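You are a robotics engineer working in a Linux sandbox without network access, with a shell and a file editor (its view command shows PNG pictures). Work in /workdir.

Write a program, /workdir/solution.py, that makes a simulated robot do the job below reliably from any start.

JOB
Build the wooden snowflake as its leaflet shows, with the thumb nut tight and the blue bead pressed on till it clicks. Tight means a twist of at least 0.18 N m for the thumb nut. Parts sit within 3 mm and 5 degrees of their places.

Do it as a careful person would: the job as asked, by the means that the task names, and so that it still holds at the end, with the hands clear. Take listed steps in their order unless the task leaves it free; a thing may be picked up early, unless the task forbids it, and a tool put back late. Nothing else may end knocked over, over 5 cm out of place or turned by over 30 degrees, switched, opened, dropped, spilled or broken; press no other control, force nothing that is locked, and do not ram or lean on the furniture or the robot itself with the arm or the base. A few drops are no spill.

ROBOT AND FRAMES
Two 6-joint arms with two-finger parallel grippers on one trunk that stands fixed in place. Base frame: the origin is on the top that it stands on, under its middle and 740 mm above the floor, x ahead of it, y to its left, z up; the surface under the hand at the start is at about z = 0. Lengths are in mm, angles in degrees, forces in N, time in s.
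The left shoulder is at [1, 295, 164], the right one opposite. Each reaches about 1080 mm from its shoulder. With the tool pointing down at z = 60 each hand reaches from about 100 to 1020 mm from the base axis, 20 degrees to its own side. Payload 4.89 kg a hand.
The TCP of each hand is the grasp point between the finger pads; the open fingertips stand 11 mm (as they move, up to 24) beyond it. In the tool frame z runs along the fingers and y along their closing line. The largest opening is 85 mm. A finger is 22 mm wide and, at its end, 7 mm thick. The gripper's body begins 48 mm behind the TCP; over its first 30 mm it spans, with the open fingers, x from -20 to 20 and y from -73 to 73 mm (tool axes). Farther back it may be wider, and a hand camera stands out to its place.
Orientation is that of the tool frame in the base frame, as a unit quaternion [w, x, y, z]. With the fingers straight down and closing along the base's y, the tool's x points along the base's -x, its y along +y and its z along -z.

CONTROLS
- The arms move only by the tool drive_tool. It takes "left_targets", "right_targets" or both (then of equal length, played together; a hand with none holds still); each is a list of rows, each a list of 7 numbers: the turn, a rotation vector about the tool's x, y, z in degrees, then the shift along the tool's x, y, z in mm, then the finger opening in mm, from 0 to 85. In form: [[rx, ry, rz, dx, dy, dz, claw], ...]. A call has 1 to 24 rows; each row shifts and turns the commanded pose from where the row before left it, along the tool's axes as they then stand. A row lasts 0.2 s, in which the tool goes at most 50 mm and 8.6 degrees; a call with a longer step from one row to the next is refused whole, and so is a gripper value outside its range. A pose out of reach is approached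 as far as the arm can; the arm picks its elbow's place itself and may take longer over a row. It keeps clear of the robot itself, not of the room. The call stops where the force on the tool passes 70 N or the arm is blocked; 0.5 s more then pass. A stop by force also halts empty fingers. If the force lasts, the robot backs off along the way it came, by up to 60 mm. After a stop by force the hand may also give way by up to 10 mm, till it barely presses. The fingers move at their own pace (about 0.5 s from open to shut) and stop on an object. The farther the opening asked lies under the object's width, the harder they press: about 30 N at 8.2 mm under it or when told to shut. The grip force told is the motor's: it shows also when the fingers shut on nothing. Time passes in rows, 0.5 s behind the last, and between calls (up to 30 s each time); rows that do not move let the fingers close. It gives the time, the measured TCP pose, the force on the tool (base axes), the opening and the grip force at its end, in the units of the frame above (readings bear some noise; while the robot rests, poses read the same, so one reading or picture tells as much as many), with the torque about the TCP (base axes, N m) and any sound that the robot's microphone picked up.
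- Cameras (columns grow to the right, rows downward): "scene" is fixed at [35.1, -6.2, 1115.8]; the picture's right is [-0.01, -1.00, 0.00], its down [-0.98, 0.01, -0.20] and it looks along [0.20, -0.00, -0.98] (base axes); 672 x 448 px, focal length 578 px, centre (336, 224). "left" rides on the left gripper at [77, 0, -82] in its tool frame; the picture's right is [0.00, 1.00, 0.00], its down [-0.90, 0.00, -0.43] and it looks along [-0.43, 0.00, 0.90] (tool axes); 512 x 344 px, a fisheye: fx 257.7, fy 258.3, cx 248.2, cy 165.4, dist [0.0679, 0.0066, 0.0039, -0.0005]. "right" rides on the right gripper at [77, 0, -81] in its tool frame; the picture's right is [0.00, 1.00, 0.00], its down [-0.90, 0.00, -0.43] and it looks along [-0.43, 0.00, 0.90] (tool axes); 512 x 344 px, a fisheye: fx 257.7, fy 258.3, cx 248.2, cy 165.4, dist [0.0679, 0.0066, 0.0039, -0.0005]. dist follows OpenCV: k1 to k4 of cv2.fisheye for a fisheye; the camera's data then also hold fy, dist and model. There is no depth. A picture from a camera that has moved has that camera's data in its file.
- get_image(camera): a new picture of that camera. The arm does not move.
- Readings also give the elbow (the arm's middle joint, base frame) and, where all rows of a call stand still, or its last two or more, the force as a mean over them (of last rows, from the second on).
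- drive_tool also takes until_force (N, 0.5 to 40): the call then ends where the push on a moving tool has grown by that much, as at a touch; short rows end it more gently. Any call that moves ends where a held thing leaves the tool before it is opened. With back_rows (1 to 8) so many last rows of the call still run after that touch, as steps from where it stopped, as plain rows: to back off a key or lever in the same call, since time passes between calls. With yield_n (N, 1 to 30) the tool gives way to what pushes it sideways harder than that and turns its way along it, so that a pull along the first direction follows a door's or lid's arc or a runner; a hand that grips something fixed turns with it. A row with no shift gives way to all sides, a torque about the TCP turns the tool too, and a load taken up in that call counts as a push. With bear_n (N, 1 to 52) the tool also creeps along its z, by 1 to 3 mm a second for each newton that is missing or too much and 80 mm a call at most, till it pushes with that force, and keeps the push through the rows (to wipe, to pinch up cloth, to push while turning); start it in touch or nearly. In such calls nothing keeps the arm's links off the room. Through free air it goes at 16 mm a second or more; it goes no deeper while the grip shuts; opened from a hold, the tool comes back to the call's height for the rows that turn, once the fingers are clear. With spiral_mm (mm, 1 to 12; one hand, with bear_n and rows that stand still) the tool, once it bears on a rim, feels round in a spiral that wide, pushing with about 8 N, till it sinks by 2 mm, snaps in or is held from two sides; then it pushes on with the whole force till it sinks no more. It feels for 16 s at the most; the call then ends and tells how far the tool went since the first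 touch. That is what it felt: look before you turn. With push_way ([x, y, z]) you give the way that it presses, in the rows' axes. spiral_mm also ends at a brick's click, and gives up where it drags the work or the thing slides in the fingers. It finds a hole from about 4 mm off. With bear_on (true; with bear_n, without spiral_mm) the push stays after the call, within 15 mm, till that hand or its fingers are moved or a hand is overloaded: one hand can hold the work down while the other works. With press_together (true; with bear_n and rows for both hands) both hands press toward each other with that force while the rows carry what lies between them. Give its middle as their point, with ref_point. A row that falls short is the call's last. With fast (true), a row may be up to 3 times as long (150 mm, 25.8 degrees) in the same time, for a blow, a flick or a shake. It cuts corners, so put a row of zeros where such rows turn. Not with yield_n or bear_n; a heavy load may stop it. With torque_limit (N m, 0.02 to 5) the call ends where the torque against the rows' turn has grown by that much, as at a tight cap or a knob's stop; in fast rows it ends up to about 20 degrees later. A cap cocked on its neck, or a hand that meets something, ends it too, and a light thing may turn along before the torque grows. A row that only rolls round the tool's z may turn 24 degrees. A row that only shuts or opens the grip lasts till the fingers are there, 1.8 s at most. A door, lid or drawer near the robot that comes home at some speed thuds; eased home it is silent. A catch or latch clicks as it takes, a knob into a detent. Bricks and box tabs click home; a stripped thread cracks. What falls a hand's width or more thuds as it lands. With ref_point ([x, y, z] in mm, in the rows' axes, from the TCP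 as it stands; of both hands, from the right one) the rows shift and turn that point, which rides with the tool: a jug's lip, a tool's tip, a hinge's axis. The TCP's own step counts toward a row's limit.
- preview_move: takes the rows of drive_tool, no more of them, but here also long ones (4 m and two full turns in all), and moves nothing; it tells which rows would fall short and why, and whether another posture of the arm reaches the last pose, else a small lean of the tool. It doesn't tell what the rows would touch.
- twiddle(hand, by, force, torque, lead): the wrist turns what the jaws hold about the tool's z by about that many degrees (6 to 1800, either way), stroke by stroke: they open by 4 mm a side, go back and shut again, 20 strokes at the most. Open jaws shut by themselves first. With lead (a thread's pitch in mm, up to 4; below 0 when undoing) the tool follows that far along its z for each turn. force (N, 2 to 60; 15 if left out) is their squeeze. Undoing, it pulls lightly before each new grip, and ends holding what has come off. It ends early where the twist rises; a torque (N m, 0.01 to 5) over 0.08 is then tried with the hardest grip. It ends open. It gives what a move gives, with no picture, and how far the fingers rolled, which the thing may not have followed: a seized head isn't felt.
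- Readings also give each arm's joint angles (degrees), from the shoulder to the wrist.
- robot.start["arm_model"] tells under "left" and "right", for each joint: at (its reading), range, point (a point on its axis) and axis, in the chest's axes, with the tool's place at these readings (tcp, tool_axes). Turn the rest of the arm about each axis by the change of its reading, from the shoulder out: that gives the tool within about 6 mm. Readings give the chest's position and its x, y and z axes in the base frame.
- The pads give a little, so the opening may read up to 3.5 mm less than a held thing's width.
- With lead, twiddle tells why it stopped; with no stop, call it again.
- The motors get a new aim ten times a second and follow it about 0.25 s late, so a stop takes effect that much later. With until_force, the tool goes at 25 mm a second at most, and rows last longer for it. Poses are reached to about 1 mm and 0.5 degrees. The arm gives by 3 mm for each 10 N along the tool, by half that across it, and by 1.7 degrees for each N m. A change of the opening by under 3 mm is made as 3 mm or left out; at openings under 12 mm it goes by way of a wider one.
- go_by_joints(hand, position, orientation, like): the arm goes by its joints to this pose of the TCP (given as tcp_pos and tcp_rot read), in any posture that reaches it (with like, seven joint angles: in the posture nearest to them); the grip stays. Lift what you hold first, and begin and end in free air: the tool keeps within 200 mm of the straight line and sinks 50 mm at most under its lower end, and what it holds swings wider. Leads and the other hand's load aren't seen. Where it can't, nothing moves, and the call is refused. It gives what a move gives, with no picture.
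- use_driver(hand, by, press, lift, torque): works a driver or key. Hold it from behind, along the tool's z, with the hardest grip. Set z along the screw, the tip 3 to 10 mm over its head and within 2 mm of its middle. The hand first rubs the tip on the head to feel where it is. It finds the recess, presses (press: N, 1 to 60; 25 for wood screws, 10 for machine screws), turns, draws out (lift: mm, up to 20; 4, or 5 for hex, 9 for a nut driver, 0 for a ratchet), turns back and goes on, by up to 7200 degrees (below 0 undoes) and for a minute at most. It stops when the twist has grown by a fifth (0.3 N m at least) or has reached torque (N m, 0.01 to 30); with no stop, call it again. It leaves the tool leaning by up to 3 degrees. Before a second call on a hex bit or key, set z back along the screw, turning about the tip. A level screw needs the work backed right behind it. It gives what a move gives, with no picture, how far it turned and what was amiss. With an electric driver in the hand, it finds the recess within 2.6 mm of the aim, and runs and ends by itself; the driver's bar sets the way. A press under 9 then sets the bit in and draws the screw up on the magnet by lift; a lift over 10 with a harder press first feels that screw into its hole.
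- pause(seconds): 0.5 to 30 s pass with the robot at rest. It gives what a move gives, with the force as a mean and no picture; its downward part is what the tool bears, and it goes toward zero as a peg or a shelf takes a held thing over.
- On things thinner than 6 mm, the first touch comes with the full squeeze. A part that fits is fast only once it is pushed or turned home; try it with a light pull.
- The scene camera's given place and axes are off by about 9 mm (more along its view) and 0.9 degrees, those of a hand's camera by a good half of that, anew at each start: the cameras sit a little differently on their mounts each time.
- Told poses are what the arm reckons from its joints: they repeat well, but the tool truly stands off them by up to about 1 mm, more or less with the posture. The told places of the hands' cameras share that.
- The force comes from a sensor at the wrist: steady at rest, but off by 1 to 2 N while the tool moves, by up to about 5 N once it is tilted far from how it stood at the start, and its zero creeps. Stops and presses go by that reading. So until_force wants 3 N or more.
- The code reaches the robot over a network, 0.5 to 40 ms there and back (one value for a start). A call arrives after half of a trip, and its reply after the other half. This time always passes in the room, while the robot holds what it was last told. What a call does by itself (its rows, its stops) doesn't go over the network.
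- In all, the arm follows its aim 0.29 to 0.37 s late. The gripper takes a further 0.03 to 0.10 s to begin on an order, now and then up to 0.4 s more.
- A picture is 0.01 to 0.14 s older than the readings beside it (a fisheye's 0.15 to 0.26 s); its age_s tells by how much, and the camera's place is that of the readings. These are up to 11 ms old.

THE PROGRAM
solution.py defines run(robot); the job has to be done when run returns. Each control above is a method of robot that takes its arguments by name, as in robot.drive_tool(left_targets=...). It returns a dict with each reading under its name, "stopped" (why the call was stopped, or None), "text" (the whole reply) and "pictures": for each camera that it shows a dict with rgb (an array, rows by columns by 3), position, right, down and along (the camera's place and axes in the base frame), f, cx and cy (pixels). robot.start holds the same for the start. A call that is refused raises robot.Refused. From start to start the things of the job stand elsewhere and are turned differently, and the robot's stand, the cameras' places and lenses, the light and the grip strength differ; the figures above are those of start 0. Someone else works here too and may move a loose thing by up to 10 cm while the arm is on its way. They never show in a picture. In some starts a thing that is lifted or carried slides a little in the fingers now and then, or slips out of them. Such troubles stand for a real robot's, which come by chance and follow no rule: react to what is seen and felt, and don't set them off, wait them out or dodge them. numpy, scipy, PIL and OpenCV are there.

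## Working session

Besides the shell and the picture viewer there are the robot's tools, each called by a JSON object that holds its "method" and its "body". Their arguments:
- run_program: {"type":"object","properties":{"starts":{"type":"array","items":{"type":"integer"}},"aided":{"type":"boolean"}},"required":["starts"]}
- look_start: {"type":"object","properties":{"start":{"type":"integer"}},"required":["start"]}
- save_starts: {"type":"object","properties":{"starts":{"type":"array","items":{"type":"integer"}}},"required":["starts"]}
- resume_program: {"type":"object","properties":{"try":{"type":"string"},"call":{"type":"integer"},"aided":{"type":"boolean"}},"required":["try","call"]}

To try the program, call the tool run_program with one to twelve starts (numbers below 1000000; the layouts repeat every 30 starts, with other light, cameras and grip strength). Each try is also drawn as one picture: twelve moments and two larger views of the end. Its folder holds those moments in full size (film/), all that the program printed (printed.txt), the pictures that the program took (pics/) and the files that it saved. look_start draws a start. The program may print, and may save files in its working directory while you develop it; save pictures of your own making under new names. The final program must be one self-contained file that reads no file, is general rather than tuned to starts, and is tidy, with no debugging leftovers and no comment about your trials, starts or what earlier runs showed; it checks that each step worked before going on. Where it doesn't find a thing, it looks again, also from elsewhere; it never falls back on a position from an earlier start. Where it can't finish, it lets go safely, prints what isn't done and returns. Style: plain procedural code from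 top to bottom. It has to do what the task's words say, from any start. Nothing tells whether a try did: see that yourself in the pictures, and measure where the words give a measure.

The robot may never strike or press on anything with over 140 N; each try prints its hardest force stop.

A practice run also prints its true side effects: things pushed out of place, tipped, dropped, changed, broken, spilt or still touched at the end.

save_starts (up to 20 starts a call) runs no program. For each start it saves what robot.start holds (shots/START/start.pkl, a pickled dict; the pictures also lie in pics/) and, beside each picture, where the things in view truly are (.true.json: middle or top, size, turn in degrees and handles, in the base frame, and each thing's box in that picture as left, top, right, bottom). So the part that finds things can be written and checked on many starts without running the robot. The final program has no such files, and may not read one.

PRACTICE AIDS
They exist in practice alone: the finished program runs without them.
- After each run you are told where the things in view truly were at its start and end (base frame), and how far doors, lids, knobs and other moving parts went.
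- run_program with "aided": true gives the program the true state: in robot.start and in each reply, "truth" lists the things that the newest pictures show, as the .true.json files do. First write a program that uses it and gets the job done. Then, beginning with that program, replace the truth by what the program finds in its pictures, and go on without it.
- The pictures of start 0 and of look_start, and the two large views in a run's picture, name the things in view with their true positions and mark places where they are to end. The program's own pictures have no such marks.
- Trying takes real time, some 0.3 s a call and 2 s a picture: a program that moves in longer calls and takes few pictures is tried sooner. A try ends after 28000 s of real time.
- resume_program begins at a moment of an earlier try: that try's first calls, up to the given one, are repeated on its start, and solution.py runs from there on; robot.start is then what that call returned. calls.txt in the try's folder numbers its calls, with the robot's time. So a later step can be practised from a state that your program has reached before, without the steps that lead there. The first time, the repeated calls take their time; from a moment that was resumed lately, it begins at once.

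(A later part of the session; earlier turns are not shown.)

```bash
cd /workdir && sed -n 1560,2070p solution.py
```

```text
    if not wanting:
        state.update({"looks": 0, "rolled": 0 * UP})
        return True
    state["looks"] += 1
    if state["looks"] % 16 == 0:
        state["wanted"] += 0.5
        raise Setback("not found: " + ", ".join(wanting))
    fallen = [lost for lost in state["lost"] if sort_of(lost) in wanting]
    if "bead" in wanting and things("lying bead"):
        bead = things("lying bead")[-1]
        roll_over(bead, heading(bead["pose"][2] - 90))
    elif fallen and state["looks"] % 2:
        rescue(fallen[state["looks"] // 2 % len(fallen)])
    else:
        look_around()
    return False


# ---------------------------------------------------------------- the building site

def clear_site():
    """Does one thing towards having the hub on the site with nothing else around; tells whether that is so now."""
    if state["astray"] and things("hub"):
        find_flake(nearest_hand(hub_pose()))
    if not gather():
        return False
    hub = the_hub()
    if state["filled"] or apart(hub["pose"], state["site"]) < 12:
        state["site"] = hub["pose"]
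    site = state["site"]
    ground = np.array([[*site[:2], FLAKE_RADIUS + 8]])
    if len(state["filled"]) == 16:
        return True
    crowd = [t for t in state["things"] if t is not hub and gap(footprint(t), ground) < 0]
    if crowd:
        move_aside(crowd, HANDS)
        return False
    if site is hub["pose"]:
        return True
    for _, hand, grip in best_grips(hub, HANDS, grip_choices("hub", True)):
        if clearance(hand, *grip_pose(grip, site), grip["open"]) > 5:
            take(hand, hub, grip)
            put_down(site)
            return False
    raise OutOfReach("the hub cannot be moved")


def uncovered(view, kind, pose, cover):
    """Which contour points of a part lie clear of an outline in the picture."""
    pixels = project(view, posed(CONTOUR[kind][0], [*pose, FACE[kind], 0, 0]))
    return np.array([cover is None or cv2.pointPolygonTest(cover, tuple(p), True) < -6 for p in pixels])


def track_hub(view, cover=None):
    """Measures the hub anew, roughly by its arms, then by its rim and its empty pockets.

    cover is the outline, in the picture, of something that hides a part of it.
    """
    hub = the_hub()
    pose, reaches = hub["pose"], (7, 5, 3, 2, 1.5)
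    if len(state["filled"]) > 8:
        keep = np.isin(POCKET_OF, list(state["filled"])) & uncovered(view, "flake", pose, cover)
        pose, reaches = fit_outline(view, "flake", pose, keep=keep, reaches=(8, 7, 5, 4))[0][:3], (3, 2, 1.5)
    keep = uncovered(view, "hub", pose, cover)
    for pocket in state["filled"]:
        local = CONTOUR["hub"][0] @ turn(22.5 * pocket * UP)
        keep &= (local[:, 0] < 0) | (np.abs(local[:, 1]) > (7.5 if pocket % 2 else 9.5))
    full, visible, fitting = fit_outline(view, "hub", pose, keep=keep, reaches=reaches)
    state["astray"] = visible * keep.sum() < 20 or fitting < 0.7
    if state["astray"]:
        raise Setback("the hub is not where it was")
    hub["pose"] = full[:3] if len(state["filled"]) < 14 else np.r_[full[:2], pose[2]]


def find_flake(hand, roll=None):
    """Looks from above for the hub with what is fitted to it, wherever it may have been pushed."""
    hub = the_hub()
    view = view_of(hand, point(hub["pose"], 12), 270 + 15 * state["tries"], roll)
    outlines = [OUTLINE["hub"]] + [laid(OUTLINE[pocket_kind(k)], pocket_pose(0 * UP, k, PLAY)) for k in state["filled"]]
    found = match(view, "hub", hub["pose"] - 300, hub["pose"] + 300, 2.0, outlines)
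    if not len(found):
        raise Setback("the snowflake is not in view")
    pose = found[0]
    alike = [k for k in range(0, 16, 2) if {(pocket + k) % 16 for pocket in state["filled"]} == state["filled"]]
    pose[2] = hub["pose"][2] + wrap(pose[2] - hub["pose"][2], 360 / len(alike))
    hub["pose"] = pose
    track_hub(view)
    observe(view)
    return view


# ---------------------------------------------------------------- the arms of the snowflake

TENON = {"long": -45.0, "short": -28.0}    # the tenon's middle along the arm
TOUCH = 10.0    # an arm held this high has its tenon on the hub's face


def measure_held(view):
    """Fits the held arm in the picture; returns its full pose, or None if it has shifted badly."""
    held = state["held"]
    pose, height = held_pose()
    along = CONTOUR[held["kind"]][0][:, 0]
    keep = (along < held["position"][0] - 8) & (along > along.min() + 0.2)    # the tenon's end blurs into its side
    fits = [fit_outline(view, held["kind"], pose, height + 12, 1.5, keep, (*wide, 4, 2.5, 1.5, 1.5))
            for wide in ((), (8, 6))]
    full, visible, fitting = max(fits, key=lambda fit: fit[2])
    good = visible > 0.5 and fitting > 0.7 and abs(full[3] - 12 - height) < 2.5 and np.abs(full[4:]).max() < 3
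    return full if good else None


def line_up(hand, pose):
    """Trims the hand's pose till the held arm's tenon stands over its place in this pose."""
    along, across = heading(pose[2]), heading(pose[2] + 90)
    tenon = TENON[state["held"]["kind"]]
    lever = state["held"]["position"][0] - tenon
    for _ in range(6):
        now = held_pose()[0]
        error = point(pose) + tenon * along - point(now) - tenon * heading(now[2])
        twist = wrap(pose[2] - now[2])
        position, axes = state["aim"][hand]
        if abs(error @ along) > 0.9 or abs(error @ across) > 0.65 or abs(twist) > 0.9:
            glide(hand, (position + point(pose) - point(now), turn(twist * UP) @ axes))
        elif abs(error @ across) > 0.22:
            glide(hand, (position, turn(-np.degrees(error @ across / lever) * UP) @ axes))
        else:
            return


def hover_distance(hand):
    """How far outside its pocket the held arm may be, with the pocket's outer part still in the camera's view."""
    held, (place, axes) = state["held"], state["camera"][hand]
    upper_edge = axes @ [0, -0.7, 1]
    sight = place[0] + (CARRY + held["position"][2] - FACE["hub"] - place[2]) * upper_edge[0] / upper_edge[2]
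    return min(HOVER, 49 + sight - SEAT[held["kind"]] - held["position"][0])


def seat_arm(hand, pocket):
    """Lowers the held arm into the pocket and lets go once the picture shows it lying level."""
    kind = pocket_kind(pocket)
    travel(hand, carrying_pose(pocket_pose(hub_pose(), pocket, hover_distance(hand)), CARRY))
    view = look(hand)
    full = measure_held(view)
    if full is None:
        raise Setback("the arm has shifted in the fingers")
    note_grip(full[:3], held_pose()[1])
    shape = project(view, posed(point(OUTLINE[kind]), full))
    track_hub(view, shape.astype(np.float32))
    observe(view)
    place = pocket_pose(hub_pose(), pocket, PLAY)
    if gap(discs(kind, place), footprints(the_hub())) < 3:
        raise Setback("something lies in the arm's place")

    glide(hand, carrying_pose(place, TOUCH + 3.5))
    line_up(hand, place)
    lower_to(hand, carrying_pose(place, 0.3)[0][2], 6)
    view = look(hand)
    pose, height = held_pose()
    keep = outside_hub(kind) & (CONTOUR[kind][0][:, 0] < state["held"]["position"][0] - 8)
    full, visible, fitting = fit_outline(view, kind, pose, height + 12, keep=keep, reaches=(4, 2.5, 1.5))
    strayed = (point(full) - point(pose)) @ turn(pose[2] * UP)
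    if height > 2.5 or fitting < 0.7 or np.any(np.abs(strayed) > [2.2, 1.2, 1]):
        raise Setback("the arm did not drop into its pocket")
    out = (point(pose) - point(place)) @ heading(place[2]) + strayed[0] / 2 + PLAY
    shift(hand, -max(out - 0.1, 0) * heading(place[2]))
    state["filled"].add(pocket)
    state["loose"][kind] -= 1
    state["loose"]["hub"] = 0
    let_go(state["held"]["width"] + (12 if kind == "long" else 5))


def fit_arm(kind):
    """Does one thing towards fitting one more arm of this kind; tells whether it is fitted now."""
    if not clear_site():
        return False
    hub = hub_pose()
    empty = [k for k in range(16) if pocket_kind(k) == kind and k not in state["filled"]]
    reach = {hand: served(hand, hub) for hand in HANDS}
    hands = [hand for hand in HANDS if reach[hand][empty].any()]
    options = []
    for thing in things(kind):
        for (cost, hand, grip), pocket in itertools.product(best_grips(thing, hands, grip_choices(kind, True)), empty):
            if reach[hand][pocket]:
                start, end = grip_pose(grip, thing["pose"]), grip_pose(grip, pocket_pose(hub, pocket))
                cost += max(apart(start[0], end[0]) / 4, 1.2 * abs(wrist_roll(hand, *start) - wrist_roll(hand, *end)))
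                options.append((cost - 150 * (not reach[other(hand)][pocket]), hand, thing, grip, pocket))
    if not options:
        move_aside(things(kind), hands)
        return False
    _, hand, thing, grip, pocket = min(options, key=lambda option: option[0])
    take(hand, thing, grip)
    seat_arm(hand, pocket)
    return True


def arm_poses():
    """Where the fitted arms lie, by their pockets, from as many views as it takes."""
    poses, hand = {}, nearest_hand(hub_pose())
    for roll in (None, -90, 90, 0):
        view = find_flake(hand, roll)
        for pocket in state["filled"] - set(poses):
            kind = pocket_kind(pocket)
            full, visible, fitting = fit_outline(view, kind, pocket_pose(hub_pose(), pocket, PLAY),
                                                 keep=outside_hub(kind), reaches=(5, 4, 3, 2, 1.5))
            if visible > 0.8 and fitting > 0.8:
                poses[pocket] = full[:3]
        if len(poses) == len(state["filled"]):
            return poses
    raise Setback("an arm is not seen in its pocket")


def head_grips(kind):
    return [grip for grip in grip_choices(kind, False)
            if grip["along"] > 20 and grip["open"] < grip["width"] + 10 and abs(grip["axes"][2, 1]) < 0.1]


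def straddle(hand, grip, pose):
    """Sets the open fingers down on both sides of a fitted arm's head."""
    position, axes = grip_pose(grip, pose)
    travel(hand, (position + (CARRY + 5) * UP, axes), grip["open"])
    settle(hand, (position + 16 * UP, axes))
    if not lower_to(hand, position[2], 7):
        raise Setback("the fingers came down on an arm")


def true_up():
    """Pushes home the fitted arms that have crept outwards; tells whether there were none."""
    poses = arm_poses()
    errors = {pocket: point(pocket_pose(hub_pose(), pocket)) - point(pose) for pocket, pose in poses.items()}
    out = {pocket: -error @ heading(poses[pocket][2]) for pocket, error in errors.items()}
    crept = sorted((pocket for pocket in out if out[pocket] > 1.6), key=out.get)
    for pocket in sorted(crept[-4:]):
        options = []
        for hand, grip in itertools.product(HANDS, head_grips(pocket_kind(pocket))):
            pose = grip_pose(grip, poses[pocket])
            if approach_room(hand, *pose, grip["open"], footprints(the_hub())) > 0:
                options.append((effort(hand, *pose) + grip["cost"], hand, grip))
        if not options:
            raise OutOfReach("an arm that has crept out cannot be reached")
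        _, hand, grip = min(options, key=lambda option: option[0])
        straddle(hand, grip, poses[pocket])
        set_fingers(hand, grip["width"] - 4)
        shift(hand, (0.3 - out[pocket]) * heading(poses[pocket][2]))
        set_fingers(hand, grip["open"])
        shift(hand, 42 * UP)
    return not crept


# ---------------------------------------------------------------- cover, nut and bead

ABOVE_STUD = STUD_TOP + 8
REST = {"cover": 12, "nut": 33.5, "bead": 43}    # how far down the stud each goes by its own weight
TIGHT = 0.29    # N m: well over what is asked, well under where the fingers slip


def stud_poses(hand, grip):
    """The poses over the stud at which this hand can both look and set a round part on, handiest first."""
    poses = point(hub_pose()) + np.arange(0, 360, 10.0)[:, None] * UP
    positions, axes = grip_pose(grip, poses)
    room = np.minimum(clearance(hand, positions + 12 * UP, axes, 85.0),
                      clearance(hand, positions + ABOVE_STUD * UP - 45 * axes[..., 0], axes, grip["open"]))
    cost = effort(hand, positions, axes) + 15 * np.maximum(15 - room, 0)
    return poses[room > 2][np.argsort(cost[room > 2])]


def fetch(kind):
    """Does one thing towards holding this round part ready for the stud; returns the hand once it does."""
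    if not clear_site():
        return None
    thing = min(things(kind), key=lambda t: apart(t["pose"], hub_pose()))
    hands = [hand for hand in HANDS if len(stud_poses(hand, grip_choices(kind, True)[0]))]
    options = best_grips(thing, hands, grip_choices(kind, True))
    if not options:
        move_aside([thing], hands)
        return None
    _, hand, grip = options[0]
    take(hand, thing, grip)
    return hand


def hold_over_stud(hand):
    """Checks the held round part and the hub in one picture, and brings the part to just above the stud."""
    kind = state["held"]["kind"]
    yaw = stud_poses(hand, state["held"])[0][2]
    position, axes = carrying_pose([*hub_pose()[:2], yaw], ABOVE_STUD)
    travel(hand, (position - 45 * axes[:, 0], axes))
    view = look(hand)
    pose, height = held_pose()
    if kind == "bead":
        full, fitting = fit_bead(view, kind, pose, height)[0], 1    # the pads' reflections fray its silhouette
    else:
        full, _, fitting = fit_outline(view, "hole", pose, height + TOP[kind], reaches=(6, 4, 2.5, 2))
    if fitting < 0.6 or apart(full, pose) > 2:
        raise Setback(f"the {kind} has shifted in the fingers")
    note_grip(np.r_[full[:2], pose[2]], height)
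    shape = project(view, posed(point(OUTLINE[kind]), [*pose, height + FACE[kind], 0, 0]))
    track_hub(view, shape.astype(np.float32))
    settle(hand, carrying_pose([*hub_pose()[:2], yaw], STUD_TOP + 4), tolerance=0.6)
    if not holding(hand, state["held"]["width"]):
        raise Setback(f"the {kind} slipped out")


def sink(hand, height, force):
    """Lowers the held part to this height, or till it resists; returns the height it got to."""
    lower_to(hand, measured(hand)[0][2] - held_pose()[1] + height, force)
    return held_pose()[1]


def thread_on(kind):
    """Does one thing towards having a round part on the stud; tells whether it is there now.

    Where the part catches on the stud's tip it is tried again a little to each side.
    """
    hand = fetch(kind)
    if not hand:
        return False
    hold_over_stud(hand)
    position, axes = state["aim"][hand]
    state["clicked"] = False
    for offset in (0 * UP, *point(circle(0.9, 5)), *point(circle(1.8, 8))):
        if offset.any():
            shift(hand, (position[2] - state["aim"][hand][0][2]) * UP)
            settle(hand, (position + offset, axes), tolerance=0.6)
        if any(sink(hand, REST[kind] + 0.3, force) < REST[kind] + 1.8 for force in (6, 10)):
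            state["loose"][kind] = 0
            let_go()
            return True
    raise Setback(f"the {kind} does not go over the stud")


def turning_poses(hand, angles, height):
    """The hand upright over the stud, rolled clockwise by these angles from the middle of the wrist's range."""
    return as_poses(hand, np.array([[*hub_pose()[:2], height, 0, 0, 2 * SIDE[hand] * angle] for angle in angles]))


def choose_hold():
    """The hand to turn the nut and its stroke, and the pocket and grip by which the other stops the snowflake."""
    angles, options = np.arange(-150, 151, 15.0), []
    for hand, pocket, grip in itertools.product(HANDS, range(0, 16, 2), head_grips("long")):
        pose = grip_pose(grip, pocket_pose(hub_pose(), pocket, PLAY))
        room = approach_room(other(hand), *pose, grip["open"], footprints(the_hub()))
        if room > 2:
            free = np.minimum(*(clearance(hand, *turning_poses(hand, angles, z), 45.0, pose) for z in (54, 100)))
            for stroke, in ndimage.find_objects(ndimage.label(free > 5)[0]):
                worth = np.ptp(angles[stroke]) + 4 * min(room, 15) + 4 * min(np.median(free[stroke]), 50)
                worth -= grip["cost"] / 4 + state["random"].uniform(0, 60 * state["tries"])
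                options.append((worth, hand, angles[stroke][[0, -1]], pocket, grip))
    options = [option for option in options if np.ptp(option[2]) >= 90]
    if not options:
        raise OutOfReach("the hands cannot both work at the snowflake")
    return max(options, key=lambda option: option[0])[1:]


def wrist_angle(hand):
    return SIDE[hand] * wrist_roll(hand, *state["aim"][hand])


def roll_to(hand, angle, step, **options):
    """Rolls the tool on the spot to this clockwise angle of the wrist."""
    (position, axes), by = state["aim"][hand], angle - wrist_angle(hand)
    angles = np.linspace(0, by, int(abs(by) / step) + 2)[1:]
    return drive(hand, [(position, axes @ turn(a * UP)) for a in angles], **options)


def turn_nut(hand, stroke):
    """One stroke on the nut, from open fingers to open fingers; tells whether the nut is tight.

    The fingers bear down a little, which keeps the hub from riding about and shaking its arms loose.
    """
    width, height = GRIPS["nut"][0][1], 57.5
    roll_to(hand, stroke[0], 20)
    positions, axes = turning_poses(hand, stroke[:1], height)
    settle(hand, (positions[0], axes[0]), tolerance=0.7)
    pause()
    idle = reading(hand, "moment")[2]
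    set_fingers(hand, width - SQUEEZE)
    if not holding(hand, width):
        raise Setback("the fingers missed the nut")
    if not state["snug"]:
        shift(hand, -3 * UP)
        state["snug"] = not roll_to(hand, stroke[1], 10, torque_limit=0.1)
    twist = 0
    while state["snug"] and twist < TIGHT and wrist_angle(hand) < stroke[1]:
        position, axes = state["aim"][hand]
        drive(hand, [(position, axes @ turn(2.5 * UP))] * 4)
        twist = reading(hand, "moment")[2] - idle
        state["slack turns"] = 0 if twist > 0.1 else state["slack turns"] + 1
        state["snug"] = state["slack turns"] % 14 < 13
    shift(hand, (measured(hand)[0][2] - state["aim"][hand][0][2]) * UP, width + 12)
    return twist >= TIGHT


def tighten_nut():
    """Screws the nut down by a few strokes, with the other hand as a stop; tells whether it is tight."""
    if not true_up():
        return False
    hand, stroke, pocket, grip = choose_hold()
    find_flake(other(hand))
    straddle(other(hand), grip, pocket_pose(hub_pose(), pocket, PLAY))
    (high,), (axes,) = turning_poses(hand, stroke[:1], 100)
    follow(hand, (high, axes), 60)
    track_hub(look(hand))
    settle(hand, (point(hub_pose(), 80), axes), GRIPS["nut"][0][1] + 12)
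    if not lower_to(hand, 57.5, 7):
        raise Setback("the fingers came down on the nut")
    tight = any(turn_nut(hand, stroke) for _ in range(int(1300 / np.ptp(stroke))))
    shift(hand, 45 * UP)
    park(hand)
    shift(other(hand), 42 * UP)
    return tight


def press_bead():
    """Does one thing towards having the bead on the stud and clicked home; tells whether that is so now.

    It is pressed straight down with the shut fingers, harder step by step.
    """
    if state["loose"]["bead"] and not thread_on("bead"):
        return False
    grip = grip_choices("bead", True)[0]
    hands = [hand for hand in (nearest_hand(hub_pose()), *HANDS) if len(stud_poses(hand, grip))]
    if not hands:
        raise OutOfReach("the bead cannot be reached")
    hand = hands[0]
    find_flake(hand)
    axes = grip_pose(grip, stud_poses(hand, grip)[0])[1]
    top = REST["bead"] + TOP["bead"] + fingertip(0)
    travel(hand, (point(hub_pose(), top + 25), axes), 0)
    settle(hand, (point(hub_pose(), top + 6), axes))
    if lower_to(hand, top - 6, 5):
        state["loose"]["bead"] = 1
        forget({"kind": "bead", "pose": hub_pose()})
        raise Setback("the bead is not on the stud")
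    idle = reading(hand, "ft_force")
    for _ in range(12):
        force = reading(hand, "ft_force") - idle
        if state["clicked"] or force[2] > 52 or not shift(hand, 0.1 * point(force) - 2.5 * UP):
            break
    shift(hand, (top + 25 - state["aim"][hand][0][2]) * UP)
    if not state["clicked"]:
        raise Setback("the bead has not clicked")
    return True


# ---------------------------------------------------------------- the job

def begin(robot):
    start = robot.start
    state.update({"robot": robot, "reply": start, "random": np.random.default_rng(0),
                  "tries": 0, "knocks": 0, "caution": 0, "leeway": 0, "snags": NOWHERE,
                  "loose": dict(COUNT), "filled": set(), "held": None, "looks": 0, "rolled": 0 * UP,
                  "views": [], "first views": [],
                  "astray": False, "snug": False, "slack turns": 0, "clicked": False})
    for name in ("aim", "width", "mount", "colour", "camera", "parking"):
        state[name] = {}
    for hand in HANDS:
        picture, (position, axes) = start["pictures"][hand], measured(hand)
        state["aim"][hand], state["width"][hand] = (position, axes), 85.0
        state["mount"][hand], state["colour"][hand] = np.zeros(6), mat_colour(picture["rgb"])
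        view = make_view(picture, (position, axes), opening(hand), np.zeros(6), state["colour"][hand])
        state["first views"].append({**view, "hand": hand})
    survey()


def withdraw():
    """Sets down what is still held and takes both hands clear of the work."""
    if state["held"]:
        sink(state["held"]["hand"], 0.3, 6)
        let_go()
    recover()
    for hand in HANDS:
        park(hand)


def run(robot):
    begin(robot)
    to_do = ["long arms", "short arms", "cover", "thumb nut", "bead", "last check"]
    try:
        for hand in HANDS:
            attempt(calibrate, hand)
        survey()
        attempt(gather)
        state["site"] = choose_site()

        for kind in ARMS:
            for _ in range(COUNT[kind]):
                attempt(fit_arm, kind)
            to_do.remove(f"{kind} arms")
        attempt(true_up)

        attempt(thread_on, "cover")
        to_do.remove("cover")

        attempt(thread_on, "nut")
        attempt(tighten_nut)
        to_do.remove("thumb nut")

        attempt(press_bead)
        to_do.remove("bead")

        attempt(true_up)
        print("The snowflake is built.")
    except Exception as trouble:    # whatever it is, the hands are to let go safely
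        print(f"Stopping, because {trouble}. Not done: {', '.join(to_do)}.")
    try:
        withdraw()
    except (Setback, robot.Refused) as trouble:
        print(f"The hands are not parked, because {trouble}.")
```

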